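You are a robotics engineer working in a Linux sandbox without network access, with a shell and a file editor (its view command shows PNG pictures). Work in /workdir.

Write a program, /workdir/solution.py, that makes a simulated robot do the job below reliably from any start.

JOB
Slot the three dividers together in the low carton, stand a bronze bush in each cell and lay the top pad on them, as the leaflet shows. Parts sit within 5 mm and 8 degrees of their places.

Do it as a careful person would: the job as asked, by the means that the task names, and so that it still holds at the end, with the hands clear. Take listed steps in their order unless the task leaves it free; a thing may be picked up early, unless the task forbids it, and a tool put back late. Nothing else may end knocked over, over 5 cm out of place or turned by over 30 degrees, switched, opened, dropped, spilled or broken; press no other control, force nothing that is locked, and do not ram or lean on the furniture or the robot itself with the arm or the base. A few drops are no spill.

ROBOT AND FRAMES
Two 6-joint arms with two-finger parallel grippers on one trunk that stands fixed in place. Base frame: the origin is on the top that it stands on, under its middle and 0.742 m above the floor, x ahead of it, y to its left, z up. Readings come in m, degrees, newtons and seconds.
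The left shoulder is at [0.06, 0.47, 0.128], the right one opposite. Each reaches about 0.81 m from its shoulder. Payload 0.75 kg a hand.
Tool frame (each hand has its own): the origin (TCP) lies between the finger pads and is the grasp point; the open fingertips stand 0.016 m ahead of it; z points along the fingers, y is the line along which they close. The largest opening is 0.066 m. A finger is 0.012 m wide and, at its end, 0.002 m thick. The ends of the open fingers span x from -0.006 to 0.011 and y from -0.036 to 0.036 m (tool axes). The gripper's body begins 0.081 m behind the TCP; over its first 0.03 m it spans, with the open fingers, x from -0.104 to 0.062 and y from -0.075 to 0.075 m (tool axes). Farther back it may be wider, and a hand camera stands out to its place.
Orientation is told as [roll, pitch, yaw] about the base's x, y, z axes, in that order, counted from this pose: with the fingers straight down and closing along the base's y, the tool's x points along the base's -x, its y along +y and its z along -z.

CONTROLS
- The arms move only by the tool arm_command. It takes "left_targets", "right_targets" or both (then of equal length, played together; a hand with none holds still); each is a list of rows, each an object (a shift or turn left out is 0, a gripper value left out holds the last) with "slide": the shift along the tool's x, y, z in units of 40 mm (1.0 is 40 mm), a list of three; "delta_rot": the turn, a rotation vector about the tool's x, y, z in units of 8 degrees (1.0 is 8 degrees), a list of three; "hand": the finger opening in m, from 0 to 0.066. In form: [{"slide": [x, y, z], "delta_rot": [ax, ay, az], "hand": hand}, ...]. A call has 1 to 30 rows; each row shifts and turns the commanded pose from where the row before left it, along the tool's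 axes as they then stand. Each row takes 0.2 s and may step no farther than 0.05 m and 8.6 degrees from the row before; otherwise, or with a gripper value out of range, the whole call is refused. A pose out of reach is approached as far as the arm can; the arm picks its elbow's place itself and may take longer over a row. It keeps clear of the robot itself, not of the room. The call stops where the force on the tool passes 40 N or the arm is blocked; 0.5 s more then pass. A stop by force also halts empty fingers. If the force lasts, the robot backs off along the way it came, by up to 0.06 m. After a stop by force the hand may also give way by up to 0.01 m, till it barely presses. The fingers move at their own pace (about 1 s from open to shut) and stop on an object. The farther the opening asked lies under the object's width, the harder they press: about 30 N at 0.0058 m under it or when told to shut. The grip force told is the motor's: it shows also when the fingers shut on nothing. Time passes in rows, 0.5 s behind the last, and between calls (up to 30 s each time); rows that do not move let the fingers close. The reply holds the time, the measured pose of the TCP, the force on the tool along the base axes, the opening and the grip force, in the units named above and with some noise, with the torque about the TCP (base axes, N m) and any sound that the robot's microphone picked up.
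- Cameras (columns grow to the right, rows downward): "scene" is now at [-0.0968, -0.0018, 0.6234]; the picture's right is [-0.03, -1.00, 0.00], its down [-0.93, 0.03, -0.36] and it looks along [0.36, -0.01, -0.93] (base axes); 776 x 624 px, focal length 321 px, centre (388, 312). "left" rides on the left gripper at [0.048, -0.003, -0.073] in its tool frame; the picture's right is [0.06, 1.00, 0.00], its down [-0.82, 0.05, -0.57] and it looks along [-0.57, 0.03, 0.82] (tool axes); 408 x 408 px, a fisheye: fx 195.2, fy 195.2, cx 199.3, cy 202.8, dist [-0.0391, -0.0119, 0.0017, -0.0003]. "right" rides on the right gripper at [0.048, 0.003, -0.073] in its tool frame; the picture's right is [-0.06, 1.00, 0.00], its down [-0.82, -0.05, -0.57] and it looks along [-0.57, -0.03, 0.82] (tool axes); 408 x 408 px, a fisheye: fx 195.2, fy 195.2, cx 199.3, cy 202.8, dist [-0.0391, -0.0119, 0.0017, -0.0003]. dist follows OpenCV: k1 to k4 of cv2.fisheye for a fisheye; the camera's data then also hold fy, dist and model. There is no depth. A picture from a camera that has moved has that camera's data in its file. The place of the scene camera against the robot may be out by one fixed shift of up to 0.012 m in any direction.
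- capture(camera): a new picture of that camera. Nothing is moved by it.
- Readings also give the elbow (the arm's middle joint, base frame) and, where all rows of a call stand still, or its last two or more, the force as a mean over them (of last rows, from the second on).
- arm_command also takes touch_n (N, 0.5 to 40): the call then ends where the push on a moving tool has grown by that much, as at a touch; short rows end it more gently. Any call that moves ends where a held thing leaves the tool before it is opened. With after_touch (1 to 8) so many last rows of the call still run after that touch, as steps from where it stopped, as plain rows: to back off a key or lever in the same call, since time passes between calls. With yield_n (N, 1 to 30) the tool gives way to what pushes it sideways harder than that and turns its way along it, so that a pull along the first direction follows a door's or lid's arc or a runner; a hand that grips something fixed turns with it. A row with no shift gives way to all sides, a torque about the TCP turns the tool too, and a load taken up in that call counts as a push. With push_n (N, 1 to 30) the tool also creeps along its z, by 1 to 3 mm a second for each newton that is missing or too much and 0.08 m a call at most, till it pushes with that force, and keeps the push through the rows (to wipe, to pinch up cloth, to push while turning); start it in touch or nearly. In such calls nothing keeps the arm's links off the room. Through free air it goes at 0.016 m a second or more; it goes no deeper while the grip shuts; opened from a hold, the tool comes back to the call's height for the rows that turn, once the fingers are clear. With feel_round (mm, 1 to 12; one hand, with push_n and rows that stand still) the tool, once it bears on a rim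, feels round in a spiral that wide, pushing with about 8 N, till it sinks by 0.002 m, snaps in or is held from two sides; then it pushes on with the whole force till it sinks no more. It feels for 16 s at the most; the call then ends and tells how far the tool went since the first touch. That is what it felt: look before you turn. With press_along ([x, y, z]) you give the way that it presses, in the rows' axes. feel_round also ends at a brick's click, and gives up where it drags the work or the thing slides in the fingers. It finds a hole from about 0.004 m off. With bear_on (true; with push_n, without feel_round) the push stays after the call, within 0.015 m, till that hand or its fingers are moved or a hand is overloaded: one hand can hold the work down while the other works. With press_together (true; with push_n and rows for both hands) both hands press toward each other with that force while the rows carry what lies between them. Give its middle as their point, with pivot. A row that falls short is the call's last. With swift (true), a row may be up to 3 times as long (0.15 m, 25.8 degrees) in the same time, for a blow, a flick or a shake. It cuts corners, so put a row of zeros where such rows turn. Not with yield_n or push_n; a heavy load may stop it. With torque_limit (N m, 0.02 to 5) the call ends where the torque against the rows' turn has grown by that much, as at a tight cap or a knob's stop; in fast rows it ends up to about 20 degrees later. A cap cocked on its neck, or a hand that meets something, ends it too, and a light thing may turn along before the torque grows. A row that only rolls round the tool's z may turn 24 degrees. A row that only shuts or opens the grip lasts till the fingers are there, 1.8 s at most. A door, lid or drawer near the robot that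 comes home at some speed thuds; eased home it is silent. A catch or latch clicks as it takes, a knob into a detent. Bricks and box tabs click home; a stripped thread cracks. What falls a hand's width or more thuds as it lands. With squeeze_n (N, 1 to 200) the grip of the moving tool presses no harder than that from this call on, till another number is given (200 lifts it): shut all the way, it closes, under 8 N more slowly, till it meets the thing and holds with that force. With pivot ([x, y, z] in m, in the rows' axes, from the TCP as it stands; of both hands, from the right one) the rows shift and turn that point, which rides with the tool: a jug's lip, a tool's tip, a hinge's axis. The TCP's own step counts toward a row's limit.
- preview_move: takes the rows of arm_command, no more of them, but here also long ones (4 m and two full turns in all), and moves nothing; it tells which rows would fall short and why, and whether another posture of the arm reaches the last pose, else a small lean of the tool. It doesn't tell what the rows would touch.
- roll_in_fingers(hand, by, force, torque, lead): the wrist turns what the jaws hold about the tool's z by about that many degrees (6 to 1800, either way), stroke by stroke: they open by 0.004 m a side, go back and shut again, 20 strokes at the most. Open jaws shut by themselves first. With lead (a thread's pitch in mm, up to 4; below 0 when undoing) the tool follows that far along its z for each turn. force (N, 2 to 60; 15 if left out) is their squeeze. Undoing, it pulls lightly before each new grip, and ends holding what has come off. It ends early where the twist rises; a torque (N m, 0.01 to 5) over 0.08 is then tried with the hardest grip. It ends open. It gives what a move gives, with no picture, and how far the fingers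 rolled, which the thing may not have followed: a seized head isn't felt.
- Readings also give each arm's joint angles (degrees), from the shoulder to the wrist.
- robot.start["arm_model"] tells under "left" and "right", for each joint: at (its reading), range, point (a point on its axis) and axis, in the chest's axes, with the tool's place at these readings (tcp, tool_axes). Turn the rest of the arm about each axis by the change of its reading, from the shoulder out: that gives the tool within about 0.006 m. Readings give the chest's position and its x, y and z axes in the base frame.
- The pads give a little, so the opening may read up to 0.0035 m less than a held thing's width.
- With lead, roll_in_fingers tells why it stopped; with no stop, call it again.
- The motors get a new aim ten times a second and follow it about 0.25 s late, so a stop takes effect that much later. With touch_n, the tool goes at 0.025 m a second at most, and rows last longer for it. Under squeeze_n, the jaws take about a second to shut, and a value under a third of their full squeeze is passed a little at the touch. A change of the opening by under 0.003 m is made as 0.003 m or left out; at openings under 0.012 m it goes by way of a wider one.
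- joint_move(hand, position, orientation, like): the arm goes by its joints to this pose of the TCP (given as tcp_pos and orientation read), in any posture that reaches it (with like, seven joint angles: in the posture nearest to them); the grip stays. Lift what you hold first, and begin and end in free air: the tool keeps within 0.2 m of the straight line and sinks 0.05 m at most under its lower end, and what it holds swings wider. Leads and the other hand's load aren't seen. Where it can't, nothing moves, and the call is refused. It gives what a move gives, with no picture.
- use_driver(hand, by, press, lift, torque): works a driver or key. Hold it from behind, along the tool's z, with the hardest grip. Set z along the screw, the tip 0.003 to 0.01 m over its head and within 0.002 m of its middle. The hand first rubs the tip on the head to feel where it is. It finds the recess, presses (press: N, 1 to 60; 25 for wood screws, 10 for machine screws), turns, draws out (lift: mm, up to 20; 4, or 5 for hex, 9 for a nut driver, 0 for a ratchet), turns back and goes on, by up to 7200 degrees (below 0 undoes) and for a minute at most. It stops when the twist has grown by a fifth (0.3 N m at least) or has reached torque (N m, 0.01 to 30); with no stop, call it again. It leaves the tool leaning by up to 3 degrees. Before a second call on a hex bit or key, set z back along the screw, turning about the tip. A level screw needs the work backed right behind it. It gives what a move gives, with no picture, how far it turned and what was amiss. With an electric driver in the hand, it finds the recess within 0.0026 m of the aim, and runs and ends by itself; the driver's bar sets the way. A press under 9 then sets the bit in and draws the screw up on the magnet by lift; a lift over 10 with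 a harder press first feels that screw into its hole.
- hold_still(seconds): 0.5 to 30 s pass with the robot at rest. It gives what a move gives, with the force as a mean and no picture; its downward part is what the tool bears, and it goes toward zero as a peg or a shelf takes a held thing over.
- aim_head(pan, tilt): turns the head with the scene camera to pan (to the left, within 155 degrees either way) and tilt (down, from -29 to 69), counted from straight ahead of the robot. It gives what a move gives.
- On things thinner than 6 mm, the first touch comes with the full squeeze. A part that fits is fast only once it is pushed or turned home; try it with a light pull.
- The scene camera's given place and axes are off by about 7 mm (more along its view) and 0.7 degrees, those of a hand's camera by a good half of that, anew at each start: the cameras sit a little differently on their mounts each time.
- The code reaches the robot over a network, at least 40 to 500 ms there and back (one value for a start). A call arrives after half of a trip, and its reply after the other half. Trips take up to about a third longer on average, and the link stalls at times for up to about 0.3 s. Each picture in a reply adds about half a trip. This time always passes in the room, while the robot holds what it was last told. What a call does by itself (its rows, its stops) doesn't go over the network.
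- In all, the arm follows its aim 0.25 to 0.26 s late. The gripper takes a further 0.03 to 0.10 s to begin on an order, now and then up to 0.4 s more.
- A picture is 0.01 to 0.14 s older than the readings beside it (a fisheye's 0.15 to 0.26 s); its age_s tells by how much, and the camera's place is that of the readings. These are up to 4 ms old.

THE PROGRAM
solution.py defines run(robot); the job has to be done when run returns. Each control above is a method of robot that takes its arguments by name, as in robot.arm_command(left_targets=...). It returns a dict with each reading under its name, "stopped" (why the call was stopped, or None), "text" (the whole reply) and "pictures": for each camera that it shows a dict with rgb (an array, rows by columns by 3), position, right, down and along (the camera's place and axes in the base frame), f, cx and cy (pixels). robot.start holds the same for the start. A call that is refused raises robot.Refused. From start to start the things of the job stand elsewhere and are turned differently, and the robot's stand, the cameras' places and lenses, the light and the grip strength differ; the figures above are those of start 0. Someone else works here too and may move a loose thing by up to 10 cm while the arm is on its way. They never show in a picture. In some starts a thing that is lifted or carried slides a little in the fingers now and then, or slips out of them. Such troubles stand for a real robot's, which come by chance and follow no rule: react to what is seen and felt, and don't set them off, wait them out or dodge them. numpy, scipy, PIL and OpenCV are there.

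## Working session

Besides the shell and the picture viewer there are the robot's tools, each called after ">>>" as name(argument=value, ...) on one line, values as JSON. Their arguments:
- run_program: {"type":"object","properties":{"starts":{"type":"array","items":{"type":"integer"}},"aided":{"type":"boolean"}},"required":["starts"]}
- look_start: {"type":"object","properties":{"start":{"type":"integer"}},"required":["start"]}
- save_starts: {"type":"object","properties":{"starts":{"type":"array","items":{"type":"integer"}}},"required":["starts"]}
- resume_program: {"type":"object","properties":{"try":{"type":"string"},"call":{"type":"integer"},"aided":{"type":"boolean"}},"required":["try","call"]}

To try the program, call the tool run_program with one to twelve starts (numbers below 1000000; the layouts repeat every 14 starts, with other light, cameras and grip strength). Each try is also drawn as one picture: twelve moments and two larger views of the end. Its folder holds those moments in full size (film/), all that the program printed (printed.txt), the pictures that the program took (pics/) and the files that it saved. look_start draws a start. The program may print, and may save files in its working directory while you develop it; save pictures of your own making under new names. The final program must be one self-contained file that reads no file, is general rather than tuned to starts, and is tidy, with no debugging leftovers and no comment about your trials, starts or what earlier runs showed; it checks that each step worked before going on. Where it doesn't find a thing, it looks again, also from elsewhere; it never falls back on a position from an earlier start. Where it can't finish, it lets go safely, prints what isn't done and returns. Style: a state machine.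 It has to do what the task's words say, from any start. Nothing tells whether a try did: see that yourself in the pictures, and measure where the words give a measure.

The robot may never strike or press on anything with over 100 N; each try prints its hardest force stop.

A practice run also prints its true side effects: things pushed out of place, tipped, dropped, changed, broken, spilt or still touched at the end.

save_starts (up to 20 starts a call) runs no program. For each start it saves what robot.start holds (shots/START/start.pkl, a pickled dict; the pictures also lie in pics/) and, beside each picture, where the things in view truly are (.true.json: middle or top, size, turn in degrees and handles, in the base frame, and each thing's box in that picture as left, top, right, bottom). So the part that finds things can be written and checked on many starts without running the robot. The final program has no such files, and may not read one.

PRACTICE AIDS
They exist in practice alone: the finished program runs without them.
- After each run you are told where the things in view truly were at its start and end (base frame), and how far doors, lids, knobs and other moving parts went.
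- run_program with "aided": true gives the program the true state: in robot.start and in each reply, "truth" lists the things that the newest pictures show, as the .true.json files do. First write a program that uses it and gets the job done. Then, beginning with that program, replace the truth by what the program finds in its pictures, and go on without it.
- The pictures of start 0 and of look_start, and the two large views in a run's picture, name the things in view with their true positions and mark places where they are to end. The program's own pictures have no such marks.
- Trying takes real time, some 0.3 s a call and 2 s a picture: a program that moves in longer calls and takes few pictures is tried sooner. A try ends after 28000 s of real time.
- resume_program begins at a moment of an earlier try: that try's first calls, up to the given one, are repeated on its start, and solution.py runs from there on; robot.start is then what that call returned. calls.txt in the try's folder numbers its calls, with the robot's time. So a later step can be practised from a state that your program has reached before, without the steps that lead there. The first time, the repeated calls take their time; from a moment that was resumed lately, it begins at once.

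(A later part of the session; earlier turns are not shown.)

```bash
cd /workdir && cat src/a_geom.py src/d_shapes.py src/e_fit.py
```

```text
import itertools
import math

import cv2
import numpy as np
from scipy import ndimage, optimize
from scipy.spatial.transform import Rotation

# --------------------------------------------------------------------------
# Rigid motions (poses are 4 x 4 matrices; metres and radians throughout)
# --------------------------------------------------------------------------

MM = 0.001
DEG = math.pi / 180
X, Y, Z = np.eye(3)
FINGERS_DOWN = np.diag([-1.0, 1.0, -1.0])
HALF_TURN = np.diag([-1.0, -1.0, 1.0, 1.0])


def unit(v):
    v = np.asarray(v, float)
    return v / (np.linalg.norm(v, axis=-1, keepdims=True) + 1e-12)


def norm(v):
    return float(np.linalg.norm(v))


def rot(vector):
    return cv2.Rodrigues(np.asarray(vector, float).copy())[0]


def rotvec(matrix):
    return Rotation.from_matrix(matrix[:3, :3]).as_rotvec()


def pose(position=(0, 0, 0), rotation=None):
    T = np.eye(4)
    T[:3, 3] = position
    if rotation is not None:
        T[:3, :3] = rotation
    return T


def inv(T):
    return pose(-T[:3, :3].T @ T[:3, 3], T[:3, :3].T)


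def apply(T, points):
    return np.asarray(points, float) @ T[:3, :3].T + T[:3, 3]


def nudge(T, d):
    """T shifted by d[:3] and turned by d[3:], both in its own axes."""
    return T @ pose(d[:3], rot(d[3:6]))


def offset(A, B):
    """The nudge that takes pose A to pose B."""
    D = inv(A) @ B
    return np.r_[D[:3, 3], rotvec(D)]


def shifted(T, v):
    """T shifted by v in the axes that it is given in."""
    return pose(T[:3, 3] + v, T[:3, :3])


def flat_pose(x, y, z, yaw):
    return pose((x, y, z), rot(Z * yaw))


def heading(v):
    return math.atan2(v[1], v[0])


def wrap(angle, period=2 * math.pi):
    return (angle + period / 2) % period - period / 2


def swing(a, b):
    """The least rotation that turns direction a into direction b."""
    axis = np.cross(a, b)
    return rot(unit(axis) * math.atan2(norm(axis), float(np.dot(a, b))))


# --------------------------------------------------------------------------
# Shapes of the things.  Flat things: origin under the middle, x lengthwise.
# A bush: origin in the middle, z along its axis.
# --------------------------------------------------------------------------

CARD = 4 * MM
CARTON_FLOOR = 6 * MM
CARTON_HEIGHT = 64 * MM
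DIVIDER_HEIGHT = 48 * MM
LONG_LENGTH = 109 * MM
SHORT_LENGTH = 71 * MM
SLOT_X = 19 * MM
CELLS = [np.array([x, y]) * MM for x in (0, -38.6, 38.6) for y in (-19.6, 19.6)]
BUSH_RADIUS = 15 * MM
BORE_RADIUS = 11.15 * MM
BUSH_LENGTH = 50 * MM
HOLDER_FLOOR = 12 * MM
HOLDER_PITCH = 40 * MM
TAB_TOP = 26 * MM
FAR = 9.0


def block(length, width, low, high, x=0.0, y=0.0):
    """The two extreme corners of a box that is given in millimetres."""
    return np.array([[x - length / 2, y - width / 2, low], [x + length / 2, y + width / 2, high]]) * MM


def block_corners(box):
    return np.array(list(itertools.product(*box.T)))


def block_edges(box):
    corners = block_corners(box)
    return [(corners[i], corners[i | bit]) for i in range(8) for bit in (1, 2, 4) if not i & bit]


def block_core(box):
    """A grid of points that lie well under a box's surface."""
    reach = np.maximum((box[1] - box[0]) / 2 - 2 * MM, 0)
    return box.mean(0) + list(itertools.product(*(np.linspace(-r, r, math.ceil(r / MM - 0.01) + 1) for r in reach)))


class Blocks:
    """A thing made of boxes."""

    def __init__(self, boxes, edges=None):
        self.boxes = np.array(boxes)
        self.core = np.vstack([block_core(box) for box in boxes])
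        self.hulls = [block_corners(box) for box in boxes]
        points, tangents = [], []
        for a, b in edges or [edge for box in boxes for edge in block_edges(box)]:
            count = max(1, round(norm(b - a) / (3.5 * MM)))
            points += [a + (b - a) * (k + 0.5) / count for k in range(count)]
            tangents += [unit(b - a)] * count
        self.points, self.tangents = np.array(points), np.array(tangents)

    def outline(self, eye):
        return self.points, self.tangents

    def hit(self, eye, directions):
        """Where rays from the eye meet the thing: their lengths and the surface's normals."""
        boxes = self.boxes + np.array([[0.02 * MM], [-0.02 * MM]])
        d = np.where(np.abs(directions) < 1e-9, 1e-9, directions)[:, None]
        a, b = (boxes[:, 0] - eye) / d, (boxes[:, 1] - eye) / d
        enter, leave = np.minimum(a, b), np.maximum(a, b).min(-1)
        length = enter.max(-1)
        length[(length > leave) | (length < 0)] = FAR
        rays, first = np.arange(len(d)), length.argmin(1)
        return length[rays, first], -np.eye(3)[enter[rays, first].argmax(-1)] * np.sign(d[:, 0])


class Tube:
    """A bush."""

    boxes = np.array([block(length, width, -25, 25) for length, width in ((30, 12), (23, 23), (12, 30))])
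    core = np.array([rot(Z * k * math.pi / 16) @ (12, 0, z) for k in range(32) for z in range(-23, 24, 2)]) * MM
    hulls = [np.array([rot(Z * k * math.pi / 8) @ (15, 0, z) for k in range(16) for z in (-25, 25)]) * MM]

    def outline(self, eye):
        points, tangents = [], []
        for radius, count in ((BUSH_RADIUS, 32), (BORE_RADIUS, 24)):
            a = np.arange(count) * 2 * math.pi / count
            for z in (-BUSH_LENGTH / 2, BUSH_LENGTH / 2):
                points.append(np.c_[radius * np.cos(a), radius * np.sin(a), np.full(count, z)])
                tangents.append(np.c_[-np.sin(a), np.cos(a), np.zeros(count)])
        spread = math.acos(min(1.0, BUSH_RADIUS / (norm(eye[:2]) + 1e-9)))
        for a in (heading(eye) - spread, heading(eye) + spread):
            points.append(BUSH_RADIUS * rot(Z * a)[:, 0] + np.linspace(-23, 23, 17)[:, None] * MM * Z)
            tangents.append(np.tile(Z, (17, 1)))
        return np.vstack(points), np.vstack(tangents)

    def hit(self, eye, directions):
        half, outer, inner = BUSH_LENGTH / 2 - 0.02 * MM, BUSH_RADIUS - 0.05 * MM, BORE_RADIUS + 0.05 * MM
        d = np.where(np.abs(directions) < 1e-9, 1e-9, directions)
        length, normals = np.full(len(d), FAR), np.zeros_like(d)
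        a, b = (d[:, :2] ** 2).sum(1), d[:, :2] @ eye[:2]
        for radius, sign in ((outer, -1), (inner, 1)):
            root = b * b - a * (eye[:2] @ eye[:2] - radius ** 2)
            t = (sign * np.sqrt(np.maximum(root, 0)) - b) / a
            at = eye + t[:, None] * d
            met = (root > 0) & (t > 0) & (t < length) & (np.abs(at[:, 2]) < half)
            length[met], normals[met] = t[met], -sign * unit(at[met] * (1, 1, 0))
        t = (math.copysign(half, eye[2]) - eye[2]) / d[:, 2]
        r = np.linalg.norm(eye[:2] + t[:, None] * d[:, :2], axis=1)
        met = (t > 0) & (t < length) & (r < outer) & (r > inner)
        length[met], normals[met] = t[met], Z * np.sign(eye[2])
        return length, normals


class Group:
    """Several shapes at fixed poses to one another: [(shape, pose)]."""

    def __init__(self, parts):
        self.parts = parts
        self.hulls = [apply(T, hull) for shape, T in parts for hull in shape.hulls]

    def outline(self, eye):
        each = [(shape.outline(apply(inv(T), eye)), T) for shape, T in self.parts]
        return (np.vstack([apply(T, points) for (points, _), T in each]),
                np.vstack([tangents @ T[:3, :3].T for (_, tangents), T in each]))

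    def hit(self, eye, directions):
        return cast([(shape, shifted(T, -eye)) for shape, T in self.parts], directions)[:2]


def cast(things, directions):
    """Ray lengths, surface normals and the index of the thing met, among [(shape, pose)]."""
    length, normals = np.full(len(directions), FAR), np.zeros_like(directions)
    which = np.full(len(directions), -1)
    for index, (shape, T) in enumerate(things):
        t, n = shape.hit(inv(T)[:3, 3], directions @ T[:3, :3])
        nearer = t < length
        length[nearer], normals[nearer], which[nearer] = t[nearer], n[nearer] @ T[:3, :3].T, index
    return length, normals, which


def middle(shape):
    corners = np.vstack(shape.hulls)
    return (corners.min(0) + corners.max(0)) / 2


def alike(shape, T, U, shift, turn):
    """Whether two poses of a shape differ by less than a shift and a turn, its symmetry aside."""
    D = inv(T) @ U
    if shape is BUSH:
        angle = math.acos(min(1.0, abs(D[2, 2])))
    else:
        angle = min(norm(rotvec(D)), norm(rotvec(D @ HALF_TURN)))
    return angle < turn and norm(apply(D, middle(shape)) - middle(shape)) < shift


def laid_flat(shape, T):
    """The pose nearest to T in which a shape rests with one of its sides on the level zero."""
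    up, centre = max(np.r_[T[:3, :3].T, -T[:3, :3].T], key=lambda axis: axis[2]), apply(T, middle(shape))
    T = pose(centre, swing(up, Z)) @ shifted(T, -centre)
    return shifted(T, -Z * apply(T, np.vstack(shape.hulls))[:, 2].min())


def slotted_divider(length, slots, up):
    """A divider with flared slots that open upward or downward."""
    rim, mouth = (48, 43) if up else (0, 5)
    profile = [(-length / 2, 48 - rim), (-length / 2, rim)]
    for x in slots:
        profile += [(x - 5, rim), (x - 2.5, mouth), (x - 2.5, 24), (x + 2.5, 24), (x + 2.5, mouth), (x + 5, rim)]
    profile += [(length / 2, rim), (length / 2, 48 - rim)]
    faces = [np.array([(x, y, z) for x, z in profile]) * MM for y in (-2, 2)]
    edges = list(zip(*faces)) + [(face[k - 1], face[k]) for face in faces for k in range(len(face))]
    boxes = [block(length, 4, *sorted((48 - rim, 24)))]
    for gap, levels in ((2.5, (24, mouth)), (5, (mouth, rim))):
        cuts = [-length / 2] + [x + s * gap for x in slots for s in (-1, 1)] + [length / 2]
        boxes += [block(b - a, 4, *sorted(levels), x=(a + b) / 2) for a, b in zip(cuts[::2], cuts[1::2])]
    return Blocks(boxes, edges)


CARTON = Blocks([block(119, 81, 0, 6)]
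                + [block(119, 3, 0, 64, y=y) for y in (-39, 39)]
                + [block(3, 81, 0, 64, x=x) for x in (-58, 58)],
                block_edges(block(119, 81, 0, 64)) + block_edges(block(112.7, 74.5, 6, 64)))
BATTENS = Blocks([block(90, 8, 0, 17, y=y) for y in (-46, 46)]
                 + [block(8, 51, 0, 17, x=x) for x in (-65.5, 65.5)])
HOLDER = Blocks([block(120, 120, 0, 12)]
                + [block(111, 5.2, 12, 24, y=y + s * 5.3) for y in (-40, 0, 40) for s in (-1, 1)])
LONG_DIVIDER = slotted_divider(109, (-19, 19), up=True)
SHORT_DIVIDER = slotted_divider(71, (0,), up=False)
PAD = Blocks([block(107, 69, 0, 4), block(30, 4, 4, 26)])
BUSH = Tube()
PACKING_ORDER = (LONG_DIVIDER, SHORT_DIVIDER, BUSH, PAD)
LEAFLET = Blocks([block(8, 424, -2, 282, x=-3)])
LEAFLET_AND_STAND = block(130, 430, -40, 290, x=-62)

# Where the dividers stand in their holder, and where the parts belong in the carton.
GROOVES = [pose((0, k * HOLDER_PITCH, HOLDER_FLOOR)) for k in (-1, 0, 1)]
SEATS = {LONG_DIVIDER: [pose(CARTON_FLOOR * Z)],
         SHORT_DIVIDER: [flat_pose(x, 0, CARTON_FLOOR, math.pi / 2) for x in (-SLOT_X, SLOT_X)],
         BUSH: [flat_pose(*cell, CARTON_FLOOR + BUSH_LENGTH / 2, 0) for cell in CELLS],
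         PAD: [pose((CARTON_FLOOR + BUSH_LENGTH) * Z)]}

# --------------------------------------------------------------------------
# Fitting shapes to pictures
# --------------------------------------------------------------------------

# One finger in the tool's frame, its y counted from its pad.
FINGER_OUTLINE = np.array([[18.0, 22.5, -30], [9.2, 0.72, 16.55], [9.2, 0, 16.55],
                           [-0.8, -0.05, 16.55], [-25.0, 6.63, -50]]) * MM
FINGER_HULLS = [np.r_[FINGER_OUTLINE, np.array([[18, 4, -30], [-30, 8, -64]]) * MM],
                block_corners(np.array([[-28, 6, -72], [27, 29, -33]]) * MM)]


def finger(points, width, sign):
    return (points + Y * width / 2) * (1, sign, 1)


def hide_fingers(picture, mount, width):
    hidden = np.zeros_like(picture.usable)
    for sign in (-1, 1):
        for hull in FINGER_HULLS:
            points = np.r_[hull, [(a + b) / 2 for a, b in itertools.combinations(hull, 2)]]
            uv = picture.project(apply(inv(mount), finger(points, width, sign)))
            cv2.fillConvexPoly(hidden, cv2.convexHull(np.rint(uv).astype(np.int32)), 1)
    picture.usable[cv2.dilate(hidden, np.ones((7, 7), np.uint8)) > 0] = 0


def hide_balls(picture, spheres):
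    for sphere in spheres[unit(spheres[:, :3])[:, 2] > 0.3]:
        radius = picture.focal[0] * sphere[3] / (sphere[2] if picture.dist is None else norm(sphere[:3]))
        cv2.circle(picture.usable, np.rint(picture.project(sphere[:3])).astype(int).tolist(), int(radius) + 2, 0, -1)


def in_line(a, b):
    """Whether things at these two places in a camera's frame may overlap in its picture."""
    return norm(unit(a) - unit(b)) < 0.09 / norm(a) + 0.09 / norm(b)


def locate_camera_on_hand(mount, shots):
    """The camera's true pose on the tool, from pictures of the fingers: [(picture, opening)]."""
    def outline(width):
        points, tangents = [], []
        for sign in (1, -1):
            corners = finger(FINGER_OUTLINE, width, sign)
            for k, spots in ((0, np.linspace(0.2, 0.93, 14)), (2, np.linspace(0.25, 0.75, 5)),
                             (3, np.linspace(0.04, 0.95, 22))):
                edge = corners[k + 1] - corners[k]
                points.append(corners[k] + spots[:, None] * edge)
                tangents.append(np.tile(unit(edge) * sign, (len(spots), 1)))
        return apply(inv(mount), np.vstack(points)), np.vstack(tangents) @ mount[:3, :3]

    shifts = np.array(list(itertools.product(np.arange(-12, 12.1, 1.2), repeat=3))) * MM
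    score = 0
    for picture, width in shots:
        points, tangents = outline(width)
        normals = picture.across(points, tangents)[1]
        uv = picture.project(points[None] - shifts[:, None])
        grey = np.log(picture.rgb.mean(-1) + 5)
        for k in (1.5, 3):
            step = picture.sample(uv + k * normals, grey) - picture.sample(uv - k * normals, grey)
            score = score + np.clip(step, -0.6, 0.6).sum(1)
    first = mount = mount @ pose(shifts[np.argmax(score)])
    prior = weights_for(4 * MM, 0.2 * DEG)
    for reach, blur in ((6, 2.5), (4, 1.5), (3, 0.8), (3, 0.6)):
        H, g, trusts = prior.copy(), prior @ offset(mount, first), []
        for picture, width in shots:
            points, tangents = outline(width)
            uv, normals = picture.across(points, tangents)
            seen = picture.profiles(uv, normals, reach)
            dark, light = seen.behind.mean(-1), seen.ahead.mean(-1)
            steps = seen.steps(seen.change.sum(-1), np.clip(5 * (light - dark) / (light + dark + 10), 0, 1) ** 2)
            miss, trust = assign(*steps, np.zeros(len(uv)), blur)
            slope = picture.slope(points, normals)
            J = -np.c_[slope, np.cross(points, slope)] / EDGE_NOISE
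            H, g = H + (J.T * trust) @ J, g + (J.T * trust) @ miss / EDGE_NOISE
            trusts.append(trust.mean())
        mount = nudge(mount, np.linalg.solve(H, g))
    return mount, min(trusts)


EDGE_NOISE = 0.9
FULL_TRUST = 0.8


def weights_for(shift, turn):
    """The information matrix of a pose whose shifts and turns are uncertain by so much."""
    return np.diag(1 / np.r_[np.ones(3) * shift, np.ones(3) * turn] ** 2)


def carried_over(T):
    """The matrix that turns a nudge of a frame into the nudge of a body at pose T in it."""
    R = T[:3, :3].T
    return np.block([[R, R @ np.cross(np.eye(3), T[:3, 3]).T], [np.zeros((3, 3)), R]])


class Sight:
    """A picture, the pose of its camera, and the bodies [(shape, pose)] that are known to be there."""

    def __init__(self, picture, camera, bodies):
        self.picture, self.eye, self.to_camera = picture, camera[:3, 3], inv(camera)
        self.bodies = [(shape, self.to_camera @ T) for shape, T in bodies]


class Outline:
    """The edges of a shape at pose T that show in a sight, and what they should look like."""

    def __init__(self, sight, shape, T):
        self.sight, picture, up, T = sight, sight.picture, sight.to_camera[:3, 2], sight.to_camera @ T
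        things = [(shape, T)] + [(body, U) for body, U in sight.bodies if in_line(T[:3, 3], U[:3, 3])]
        points, tangents = shape.outline(inv(T)[:3, 3])
        P, tangents = apply(T, points), tangents @ T[:3, :3].T
        uv, normals = picture.across(P, tangents)
        distance = np.linalg.norm(P, axis=1)
        spacing = np.linalg.norm(picture.project(P + 3.5 * MM * tangents) - uv, axis=1)
        keep = picture.shows(uv) & (cast(things, unit(P))[0] > distance - 0.7 * MM) & (spacing > 0.6)
        r0, r1 = picture.rays(uv - 1.2 * normals), picture.rays(uv + 1.2 * normals)
        (d0, n0, w0), (d1, n1, w1) = cast(things, r0), cast(things, r1)
        keep &= ~(((w0 > 0) & (d0 < distance - 8 * MM)) | ((w1 > 0) & (d1 < distance - 8 * MM)))
        keep &= (np.abs(d0 - d1) > 3 * MM) | ((n0 * n1).sum(1) < 0.9)
        crease = np.maximum(d0, d1) < distance + 2 * MM
        crease &= ((n1 - n0) * (r1 * d1[:, None] - r0 * d0[:, None])).sum(1) < 0
        # Of two edges that fall together in the picture, only the nearer one counts.
        kept = np.flatnonzero(keep)
        apart, n = uv[kept, None] - uv[None, kept], normals[kept]
        beside = (np.abs(n @ n.T) > 0.95) & (np.abs((apart * n[None]).sum(-1)) < 2.2)
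        beside &= np.abs(apart[..., 0] * n[:, 1] - apart[..., 1] * n[:, 0]) < 0.6 * spacing[kept]
        keep[kept[(beside & (distance[kept, None] > distance[kept] + 8 * MM)).any(1)]] = False
        self.points, self.uv, self.normals = points[keep], uv[keep], normals[keep]
        self.crease = crease[keep]
        self.share = np.minimum(1.5, spacing[keep] / 5) * np.where(self.crease, 0.3, 1)
        self.warmer = ((w1 >= 0).astype(float) - (w0 >= 0))[keep]
        self.brighter = ((n1 @ up > 0.7).astype(float) - (n0 @ up > 0.7))[keep] * (self.warmer == 0)

    def steps(self, reach, creases):
        """The steps in the picture that each point may belong to: offsets and weights."""
        seen = self.sight.picture.profiles(self.uv, self.normals, reach)
        warmer, brighter = self.warmer[:, None], self.brighter[:, None]
        behind, ahead = is_warm(seen.behind), is_warm(seen.ahead)
        rim = np.clip((warmth(seen.ahead) - warmth(seen.behind)) * warmer / 0.15, 0, 1)
        rim *= np.maximum(np.where(warmer > 0, ahead, behind), 0.3)
        light = np.sign(seen.change[:, 1:-1].sum(-1)) * brighter
        inner = np.where(warmer != 0, 0.15, 0.6 + 0.35 * light) * np.minimum(behind, ahead)
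        inner += 0.1 * (warmer == 0) * np.maximum(behind, ahead)
        offsets, weights = map(np.hstack, zip(seen.steps(-1.6 * warmer * blueness(seen.change), rim),
                                              seen.steps(np.linalg.norm(seen.change, axis=-1), inner)))
        return offsets, weights * (creases | ~self.crease[:, None])

    def pull(self, T, steps, blur):
        """For the shape at pose T: the information in the steps, their pull on it, and each point's trust."""
        picture, T = self.sight.picture, self.sight.to_camera @ T
        P = apply(T, self.points)
        miss, trust = assign(*steps, ((picture.project(P) - self.uv) * self.normals).sum(1), blur)
        slope = picture.slope(P, self.normals) @ T[:3, :3]
        J = np.c_[slope, np.cross(self.points, slope)]
        weighted = J.T * trust * self.share / max(EDGE_NOISE, blur) ** 2
        return weighted @ J, weighted @ miss, trust


class Fit:
    """A shape's pose and what the pictures tell of it.  support is the part of its count edge points that show."""

    def __init__(self, T, information, outlines, trusts):
        self.pose, self.information = T, information
        self.edges = [(outline, trust / FULL_TRUST) for outline, trust in zip(outlines, trusts)]
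        self.count = sum(outline.share.sum() for outline in outlines)
        self.support = sum(outline.share @ shown for outline, shown in self.edges) / (self.count + 1e-9)


ROUGH_ROUNDS, FINE_ROUNDS = ((7, 2.5), (4, 1.4), (3, 0.8)), ((3, 0.7), (3, 0.6))


def refine(sights, shape, T, guess, prior, rounds):
    """Draws the shape's edges on to those in the pictures, held toward the guess by the prior."""
    for reach, blur in rounds:
        outlines = [outline for outline in (Outline(sight, shape, T) for sight in sights) if len(outline.uv) > 4]
        if not outlines:
            return Fit(T, np.zeros((6, 6)), [], [])
        steps = [outline.steps(reach, creases=blur <= 1) for outline in outlines]
        for _ in range(4):
            H, g, trusts = zip(*(outline.pull(T, found, blur) for outline, found in zip(outlines, steps)))
            T = nudge(T, np.linalg.solve(sum(H) + prior, sum(g) + prior @ offset(T, guess)))
    return Fit(T, sum(H), outlines, trusts)


def likely_poses(sight, shape, guess, spread, count):
    """A few distinct poses about the guess whose outlines lie well on the picture."""
    picture, outline = sight.picture, Outline(sight, shape, guess)
    if len(outline.uv) < 5:
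        return []
    pick = slice(None, None, max(1, len(outline.uv) // 110))
    points, normals, share = outline.points[pick], outline.normals[pick], outline.share[pick]
    warmer, brighter = outline.warmer[pick], outline.brighter[pick]
    draws = np.random.default_rng(0).normal(size=(3000, 6))
    nudges = 1.2 * draws @ np.linalg.cholesky(spread).T
    moved = nudges[:, None, :3] + points @ Rotation.from_rotvec(-nudges[:, 3:]).as_matrix()
    uv = picture.project(apply(sight.to_camera @ guess, moved))
    if np.std(uv, axis=0).mean() < 1.2:
        return []
    maps = cv2.GaussianBlur(np.dstack([is_warm(picture.rgb), np.log(picture.rgb.mean(-1) + 30)]), (0, 0), 1.2)
    behind, ahead = picture.sample(uv - 2.5 * normals, maps), picture.sample(uv + 2.5 * normals, maps)
    light = np.clip((ahead[..., 1] - behind[..., 1]) / 0.25, -1, 1)
    inner = (0.3 * np.abs(light) + 0.25 * light * brighter + 0.2) * np.minimum(behind[..., 0], ahead[..., 0])
    merit = np.where(warmer != 0, (ahead[..., 0] - behind[..., 0]) * warmer, inner)
    score = np.where(picture.shows(uv), merit, 0.15) @ share / share.sum() - 0.003 * (draws ** 2).sum(1)
    chosen = []
    for k in np.argsort(-score)[:80]:
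        if len(chosen) < count and all(np.abs(uv[k] - uv[j]).mean() > 1.5 for j in chosen):
            chosen.append(k)
    return [nudge(guess, nudges[k]) for k in chosen]


def fit_shape(sight, shape, guess, spread):
    """The best fit of a shape about a guess with the covariance spread."""
    prior = np.linalg.inv(spread)

    def merit(fit):
        d = offset(guess, fit.pose)
        return (fit.support - 0.3) * fit.count / (usual + 1) - 0.003 * d @ prior @ d

    fits = [refine([sight], shape, T, guess, prior, ROUGH_ROUNDS)
            for T in [guess] + likely_poses(sight, shape, guess, spread, 5)]
    usual = np.median([fit.count for fit in fits])
    return refine([sight], shape, max(fits, key=merit).pose, guess, prior, FINE_ROUNDS)
```

```bash
cd /workdir && cat src/h_frames.py src/j_bench.py
```

```text
# --------------------------------------------------------------------------
# What is believed: frames whose errors share one Kalman filter
# --------------------------------------------------------------------------


def doubt(shift, turn):
    """Six standard deviations from shifts in millimetres and turns in degrees (one or three each)."""
    return np.r_[np.ones(3) * shift * MM, np.ones(3) * turn * DEG]


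class Filter:
    def __init__(self):
        self.frames, self.P = [], np.zeros((0, 0))

    def enrol(self, frame, deviations):
        slot = slice(len(self.P), len(self.P) + len(deviations))
        self.frames.append(frame)
        self.P = np.pad(self.P, (0, len(deviations)))
        self.P[slot, slot] = np.diag(np.square(deviations))
        return slot

    def fade(self, slot, keep, covariance):
        self.P[slot] *= keep
        self.P[:, slot] *= keep
        self.P[slot, slot] += covariance

    def correct(self, H, spread, shift, information):
        """Takes in that a pose with the slope H and the covariance spread was found shifted."""
        prior = np.linalg.inv(spread)
        gain = self.P @ H.T @ prior
        self.P -= gain @ (spread - np.linalg.inv(prior + information)) @ gain.T
        self.P = (self.P + self.P.T) / 2
        for frame in self.frames:
            frame.absorb(gain[frame.slot] @ shift)


class Frame:
    """A roughly known pose in a parent frame, or in the base frame."""

    def __init__(self, errors, deviations, parent=None, local=None):
        self.errors, self.slot = errors, errors.enrol(self, deviations)
        self.parent, self.local = parent, np.eye(4) if local is None else local

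    @property
    def pose(self):
        return self.parent.pose @ self.local if self.parent else self.local

    def slope(self):
        """How the pose is nudged by each of the filter's errors."""
        J = carried_over(self.local) @ self.parent.slope() if self.parent else np.zeros((6, len(self.errors.P)))
        J[:, self.slot] = np.eye(6)
        return J

    def absorb(self, change):
        self.local = nudge(self.local, change)


class Thing(Frame):
    """A thing of the job.  Its parent is what bears it, and None while it is lost."""

    def __init__(self, errors, name, shape):
        super().__init__(errors, np.zeros(6))
        self.name, self.shape = name, shape

    def play(self, deviations):
        """The covariance of such shifts and turns in the parent's axes; a held thing turns about the grip."""
        A = carried_over(self.local if isinstance(self.parent, Arm) else pose(rotation=self.local[:3, :3]))
        return A * np.square(deviations) @ A.T

    def put(self, parent, local, deviations):
        self.parent, self.local = parent, local
        self.errors.fade(self.slot, 0, self.play(deviations))

    def lose(self):
        """Keeps only where it was last."""
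        self.parent, self.local = None, self.pose

    def loosen(self, deviations):
        self.errors.fade(self.slot, 1, self.play(deviations))


# --------------------------------------------------------------------------
# The bench: the robot, the things, and looking at them
# --------------------------------------------------------------------------

# How far a thing may be off, or may have moved unseen.
STILL = np.zeros(6)
JOSTLED = doubt((0.5, 0.5, 0.05), (0.05, 0.05, 0.4))
IN_GROOVE = doubt((1.5, 0.4, 0.3), (1.0, 0.2, 0.4))
JUST_FOUND = doubt((5, 5, 0.15), (0.1, 0.1, 6))
FALLEN = doubt(1.2, 2)
SLID = doubt((1.5, 0.05, 1.5), (0.1, 3.0, 0.1))

# Views with a hand's camera: swivel and tilt in degrees, and distance.
GAUGING_VIEWS = ((0, 0, 0.18), (-50, 0, 0.15), (50, 0, 0.15), (70, 30, 0.16), (-70, 30, 0.16), (0, 25, 0.15))
HUNTING_VIEWS = ((0, 0, 0.2), (-65, 35, 0.22), (0, 38, 0.22), (65, 35, 0.22))
HEAD_AIMS = ((-70, 55), (0, 45), (70, 55), (0, 68))


def turned(stance, period, step):
    return [flat_pose(0, 0, 0, yaw * DEG) @ stance for yaw in range(0, period, step)]


UPRIGHT = np.eye(4)
ON_ITS_SIDE = pose(BUSH_RADIUS * Z, rot(-Y * math.pi / 2))
ON_END = pose(BUSH_LENGTH / 2 * Z)
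STANCES = {CARTON: [turned(UPRIGHT, 180, 6)], HOLDER: [turned(UPRIGHT, 360, 6)], PAD: [turned(UPRIGHT, 180, 6)],
           BUSH: [turned(ON_ITS_SIDE, 180, 10), [ON_END]], LONG_DIVIDER: [], SHORT_DIVIDER: []}


def viewpoint(arm, spot, azimuth, tilt, distance, aside=-0.08):
    """The tool pose from which the hand's camera sees a spot, clear of the fingers."""
    R = rot(Z * azimuth) @ rot(-Y * tilt) @ FINGERS_DOWN
    return pose(spot - R @ (arm.camera.local[:3, 3] + distance * unit((aside, 0, 1))), R)


def centre_of(thing):
    return apply(thing.pose, middle(thing.shape))


def touching(thing, other):
    rim = np.pad(apply(thing.pose, thing.shape.outline(X)[0]), ((0, 0), (0, 1)))
    return box_gaps(rim, other.shape.boxes, other.pose[None]).min() < 4 * MM


class View:
    """A picture, the camera that took it, and how exactly that camera can place a thing."""

    def __init__(self, picture, camera, noise):
        self.picture, self.camera, self.noise = picture, camera, noise


class Bench:
    def __init__(self, robot):
        self.robot, self.errors = robot, Filter()
        self.arms = [Arm(self.errors, side, self.call, robot.start) for side in SIDES]
        self.head = Frame(self.errors, STILL)
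        self.scene_camera = Frame(self.errors, doubt((8, 8, 10), 0.7), self.head)
        self.table = Frame(self.errors, doubt((0, 0, 7), 0))
        self.carton = Thing(self.errors, "carton", CARTON)
        self.holder = Thing(self.errors, "divider holder", HOLDER)
        self.long_divider = Thing(self.errors, "long divider", LONG_DIVIDER)
        self.dividers = [self.long_divider] + [Thing(self.errors, "short divider", SHORT_DIVIDER) for _ in range(2)]
        self.bushes = [Thing(self.errors, "bush", BUSH) for _ in CELLS]
        self.pad = Thing(self.errors, "top pad", PAD)
        self.parts = self.dividers + self.bushes + [self.pad]
        self.things = [self.carton, self.holder, self.pad] + self.dividers + self.bushes
        self.leaflet = None
        for divider, groove in zip(self.dividers, GROOVES):
            divider.put(self.holder, groove, IN_GROOVE)

    def call(self, name, **arguments):
        try:
            reply = getattr(self.robot, name)(**arguments)
        except self.robot.Refused as refusal:
            raise Hindered(f"{name} was refused: {refusal}") from None
        for arm in self.arms:
            if f"{arm.side}_tcp_pos" in reply:
                arm.read(reply)
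        return reply

    def other(self, arm):
        return self.arms[self.arms[0] is arm]

    def borne_by(self, parent):
        return [thing for thing in self.things if thing.parent is parent]

    def lost(self):
        return self.borne_by(None)

    def located(self):
        """The things whose places are known."""
        lost = self.lost()
        return [thing for thing in self.things if thing not in lost and thing.parent not in lost]

    def bodies(self, without=()):
        """[(shape, pose)] of all that is located."""
        bodies = [(thing.shape, thing.pose) for thing in self.located() if thing not in without]
        if self.carton.parent:
            bodies.append((BATTENS, self.carton.pose))
        return bodies

    def backdrop(self):
        return [] if self.leaflet is None else [(LEAFLET, self.leaflet)]

    # ---- Moving about

    def room(self, arm, without=()):
        held = self.borne_by(arm)
        boxes = [(box, T) for shape, T in self.bodies(held + list(without)) for box in shape.boxes]
        boxes += [(LEAFLET_AND_STAND, T) for _, T in self.backdrop()]
        boxes += ROBOT_BOXES + [(block(3000, 3000, -500, 0), self.table.pose)]
        load = [(*point, 1 * MM) for thing in held for point in apply(thing.local, thing.shape.outline(X)[0][::6])]
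        return Room(arm, boxes, self.other(arm).balls(), np.reshape(load, (-1, 4)))

    def way(self, arm, stops):
        """A free way to the first of these joint angles from which the arm can go on to the others, or None."""
        if any(q is None for q in stops):
            return None
        for path in itertools.islice(self.room(arm).routes(arm.q, stops[0], arm.width), 0, 9, 4):
            if arm.can_follow(path + stops[1:]):
                return path
        return None

    def try_travel(self, arm, poses):
        """Goes to the first of these poses if the arm could go on to the others, and tells whether it did."""
        path = self.way(arm, [arm.joints_for(T) for T in poses])
        if path:
            arm.follow(path)
        return bool(path)

    def send_home(self, arm):
        if np.abs(arm.home - arm.q).max() > 1.5 * DEG:
            path = self.way(arm, [arm.home])
            if not path:
                raise Hindered(f"the {arm.side} arm has no free way")
            arm.follow(path)

    def park(self):
        """Takes both arms out of the way, first one that is not hemmed in."""
        first = self.arms[0]
        free = any(self.room(first).routes(first.q, first.home, first.width))
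        for arm in self.arms if free else self.arms[::-1]:
            self.send_home(arm)
            if not arm.aim_known:
                arm.renew_aim()
            if not self.borne_by(arm):
                arm.open(FULLY_OPEN)

    # ---- Looking

    def look(self, arm=None):
        """A view from an arm's camera or from the head, with the robot's own parts masked."""
        name = arm.side if arm else "scene"
        picture = Picture(self.call("capture", camera=name)["pictures"][name])
        if arm:
            hide_fingers(picture, arm.camera.local, arm.width)
            view = View(picture, arm.camera, doubt(0.15, 0.12))
        else:
            self.head.local = picture.told_pose
            view = View(picture, self.scene_camera, doubt(1.2, 0.7))
        for each in self.arms:
            if each is not arm:
                hide_balls(picture, carried(inv(view.camera.pose), each.balls()))
        return view

    def look_round(self, spot, angles):
        """Yields views of a spot from both hands, one for each (swivel, tilt, distance) that a hand can take."""
        for arm in self.arms:
            outward = heading(spot - SHOULDER[arm.side])
            for swivel, tilt, distance in angles:
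                for farther in (0, 0.03, 0.06):
                    T = viewpoint(arm, spot, outward + swivel * DEG, tilt * DEG, distance + farther)
                    q = arm.joints_for(T)
                    if q is not None and self.room(arm).gap(q, arm.width) > 15 * MM and self.try_travel(arm, [T]):
                        yield self.look(arm)
                        break
            self.park()

    def sight(self, view, without=()):
        return Sight(view.picture, view.camera.pose, self.bodies(without))

    def in_sight(self, view, thing):
        """Whether enough of a thing should show in a view to judge it by."""
        return Outline(self.sight(view, [thing]), thing.shape, thing.pose).share.sum() > 10

    def fit(self, view, thing, play=STILL, whole=False):
        """Fits a thing that may have moved by play; whole takes in what it bears."""
        borne = self.borne_by(thing) if whole else []
        shape = Group([(thing.shape, np.eye(4))] + [(each.shape, each.local) for each in borne])
        H = thing.slope() - carried_over(inv(view.camera.pose) @ thing.pose) @ view.camera.slope()
        spread = H @ self.errors.P @ H.T + thing.play(play) + np.diag(view.noise ** 2)
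        fit = fit_shape(self.sight(view, [thing] + borne), shape, thing.pose, spread)
        return fit, H, spread, offset(thing.pose, fit.pose)

    def measure(self, view, thing, play=STILL, whole=False, support=0.55):
        """Corrects the beliefs by a view of a thing, and tells whether the thing was seen."""
        fit, H, spread, shift = self.fit(view, thing, play, whole)
        if fit.support < support or shift @ np.linalg.solve(spread, shift) > 40:
            return False
        thing.loosen(play)
        self.errors.correct(H, spread, shift, fit.information)
        return True

    def track(self, view, thing):
        """Measures a held thing.  It counts as having slid in the fingers where it then fits clearly better."""
        if self.measure(view, thing, support=0.7):
            return True
        merits = {more: self.fit(view, thing, more * SLID)[0].support - handicap
                  for more, handicap in ((0.5, 0), (2, 0.12), (5, 0.14))}
        return any(self.measure(view, thing, more * SLID, support=0.42)
                   for more in sorted(merits, key=merits.get, reverse=True))

    # ---- Finding what is lost

    def take_stock(self, view):
        """Notes what has left its place on the table."""
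        for thing in self.borne_by(self.table):
            fit, _, _, shift = self.fit(view, thing, JUST_FOUND / 3, whole=True)
            if fit.count > 8 and (fit.support < 0.45 or norm(shift[:3]) > 5 * MM or norm(shift[3:]) > 6 * DEG):
                thing.lose()

    def unexplained(self, view):
        """How much each pixel looks like card or bronze that belongs to nothing known."""
        picture = view.picture
        evidence = np.clip((warmth(picture.rgb) - 0.06) / 0.1, 0, 1) * picture.usable
        for shape, T in self.bodies() + self.backdrop():
            evidence[grown(silhouette(picture, shape, inv(view.camera.pose) @ T), 2) > 0] = 0
        return evidence

    def search(self, view):
        """Searches a view for the lost things, as they would stand on the table."""
        camera = inv(self.table.pose) @ view.camera.pose
        for thing in self.lost():
            parts = [(thing.shape, np.eye(4))] + [(each.shape, each.local) for each in self.borne_by(thing)]
            shape = Group(parts + [(BATTENS, np.eye(4))] * (thing is self.carton))
            evidence, former, candidates = self.unexplained(view), thing.pose, []
            for stances in STANCES[thing.shape]:
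                for cover, T in distinct(matches(view.picture, camera, evidence, shape, stances), 4):
                    thing.put(self.table, T, JUST_FOUND)
                    candidates.append((cover + self.fit(view, thing, whole=True)[0].support, T))
            merit, T = max(candidates, key=lambda candidate: candidate[0], default=(0, former))
            thing.put(self.table, T, JUST_FOUND * (2, 2, 1, 1, 1, 1))
            if merit < 1.15 or not self.measure(view, thing, whole=True, support=0.45):
                thing.put(None, former, STILL)

    def search_elsewhere(self):
        """Searches with the head turned other ways and with the hands' cameras."""
        for pan, tilt in HEAD_AIMS:
            self.call("aim_head", pan=pan, tilt=tilt)
            self.search(self.look())
        for arm in self.arms:
            self.search(self.look(arm))

    def likely_spots(self):
        """Where lost things may be: where they were, at strange patches, at the carton and the holder."""
        view, last = self.look(), [centre_of(thing) for thing in self.lost()]
        patches = cv2.morphologyEx((self.unexplained(view) > 0.5).astype(np.uint8), cv2.MORPH_OPEN, np.ones((3, 3)))
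        _, _, stats, centres = cv2.connectedComponentsWithStats(patches)
        strange = [on_level(view.picture, view.camera.pose, centres[k], 15 * MM)
                   for k in np.argsort(-stats[:, 4]) if k > 0 and stats[k, 4] > 50]
        spots = []
        for spot in (list(filter(in_work_area, strange))[:len(last)] + last
                     + [centre_of(self.carton), centre_of(self.holder)] + strange):
            if len(spots) < 6 and in_work_area(spot) and all(norm((spot - other)[:2]) > 45 * MM for other in spots):
                spots.append(np.r_[spot[:2], self.table.pose[2, 3]])
        return spots

    def hunt(self, spot):
        """Looks at a spot from all round, checks what is known there, and finds lost things however they lie."""
        anchors = [thing for thing in (self.carton, self.holder) if thing.parent]
        anchor = min(anchors, key=lambda thing: norm(centre_of(thing) - spot), default=self.table)
        shots = []
        for view in self.look_round(spot + 35 * MM * Z, HUNTING_VIEWS):
            if anchors:
                self.measure(view, anchor, STILL if shots else JUST_FOUND / 3)
            shots.append((view.picture, inv(anchor.pose) @ view.camera.pose))
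        if len(shots) > 1:
            self.sort_out([(picture, anchor.pose @ camera) for picture, camera in shots], spot)

    def sort_out(self, shots, spot):
        """Brings the beliefs about what lies round a spot into line with shots [(picture, camera pose)]."""
        def sights(without=()):
            return [Sight(picture, camera, self.bodies(without) + self.backdrop()) for picture, camera in shots]

        doubted = []
        for thing in self.located():
            if thing in self.parts and norm((centre_of(thing) - spot)[:2]) < 90 * MM:
                fit = refine(sights([thing]), thing.shape, thing.pose, thing.pose, np.diag(FALLEN ** -2), FINE_ROUNDS)
                stayed = fit.support > 0.6 and alike(thing.shape, thing.pose, fit.pose, 2 * MM, 3 * DEG)
                doubted += [thing] * (fit.count > 40 and not stayed)
        for thing in doubted:
            thing.lose()
        while self.lost():
            clues = Clues(sights(), spot)
            merit, thing, T = max(self.findings(clues, doubted), key=lambda finding: finding[0])
            if merit < 20:
                break
            self.note(thing, min((T, T @ HALF_TURN), key=lambda T: norm(offset(thing.pose, T)[3:])))

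    def findings(self, clues, doubted):
        """Yields (merit, thing, pose) for the lost things.  A likely place needs less evidence than any other."""
        for thing in self.lost():
            if thing in doubted:
                evidence, fit = clues.best_of(thing.shape, [thing.pose], np.diag(FALLEN ** -2))
                yield 3 * evidence + 40 * (clues.overlap(thing.shape, fit.pose) < 5), thing, fit.pose
        strays = sorted(self.lost(), key=lambda thing: thing not in doubted)
        for thing in {thing.shape: thing for thing in strays}.values():
            evidence, fit = clues.locate(thing.shape)
            yield evidence, thing, fit.pose
            places = [self.carton.pose @ seat for seat in SEATS.get(thing.shape, [])]
            if thing in self.dividers:
                places += [self.holder.pose @ shifted(groove, X * x * MM) for groove in GROOVES for x in (-8, 0, 8)]
            evidence, fit = clues.best_of(thing.shape, places + [thing.pose], np.diag(FALLEN ** -2) / 9)
            yield 2 * evidence, thing, fit.pose

    def note(self, thing, T):
        """Notes that a thing was found at the pose T: in the carton, on the holder or on the table."""
        for base in (self.carton, self.holder):
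            spot = apply(inv(base.pose) @ T, middle(thing.shape))
            if base.parent and thing in self.parts and np.all(np.abs(spot[:2]) < base.shape.boxes[0, 1, :2]):
                thing.put(base, inv(base.pose) @ T, FALLEN)
                return
        thing.put(self.table, inv(self.table.pose) @ T, FALLEN)
        flat = laid_flat(thing.shape, thing.local)
        if alike(thing.shape, thing.local, flat, 3 * MM, 6 * DEG):
            thing.put(self.table, flat, JUST_FOUND / 3)
```

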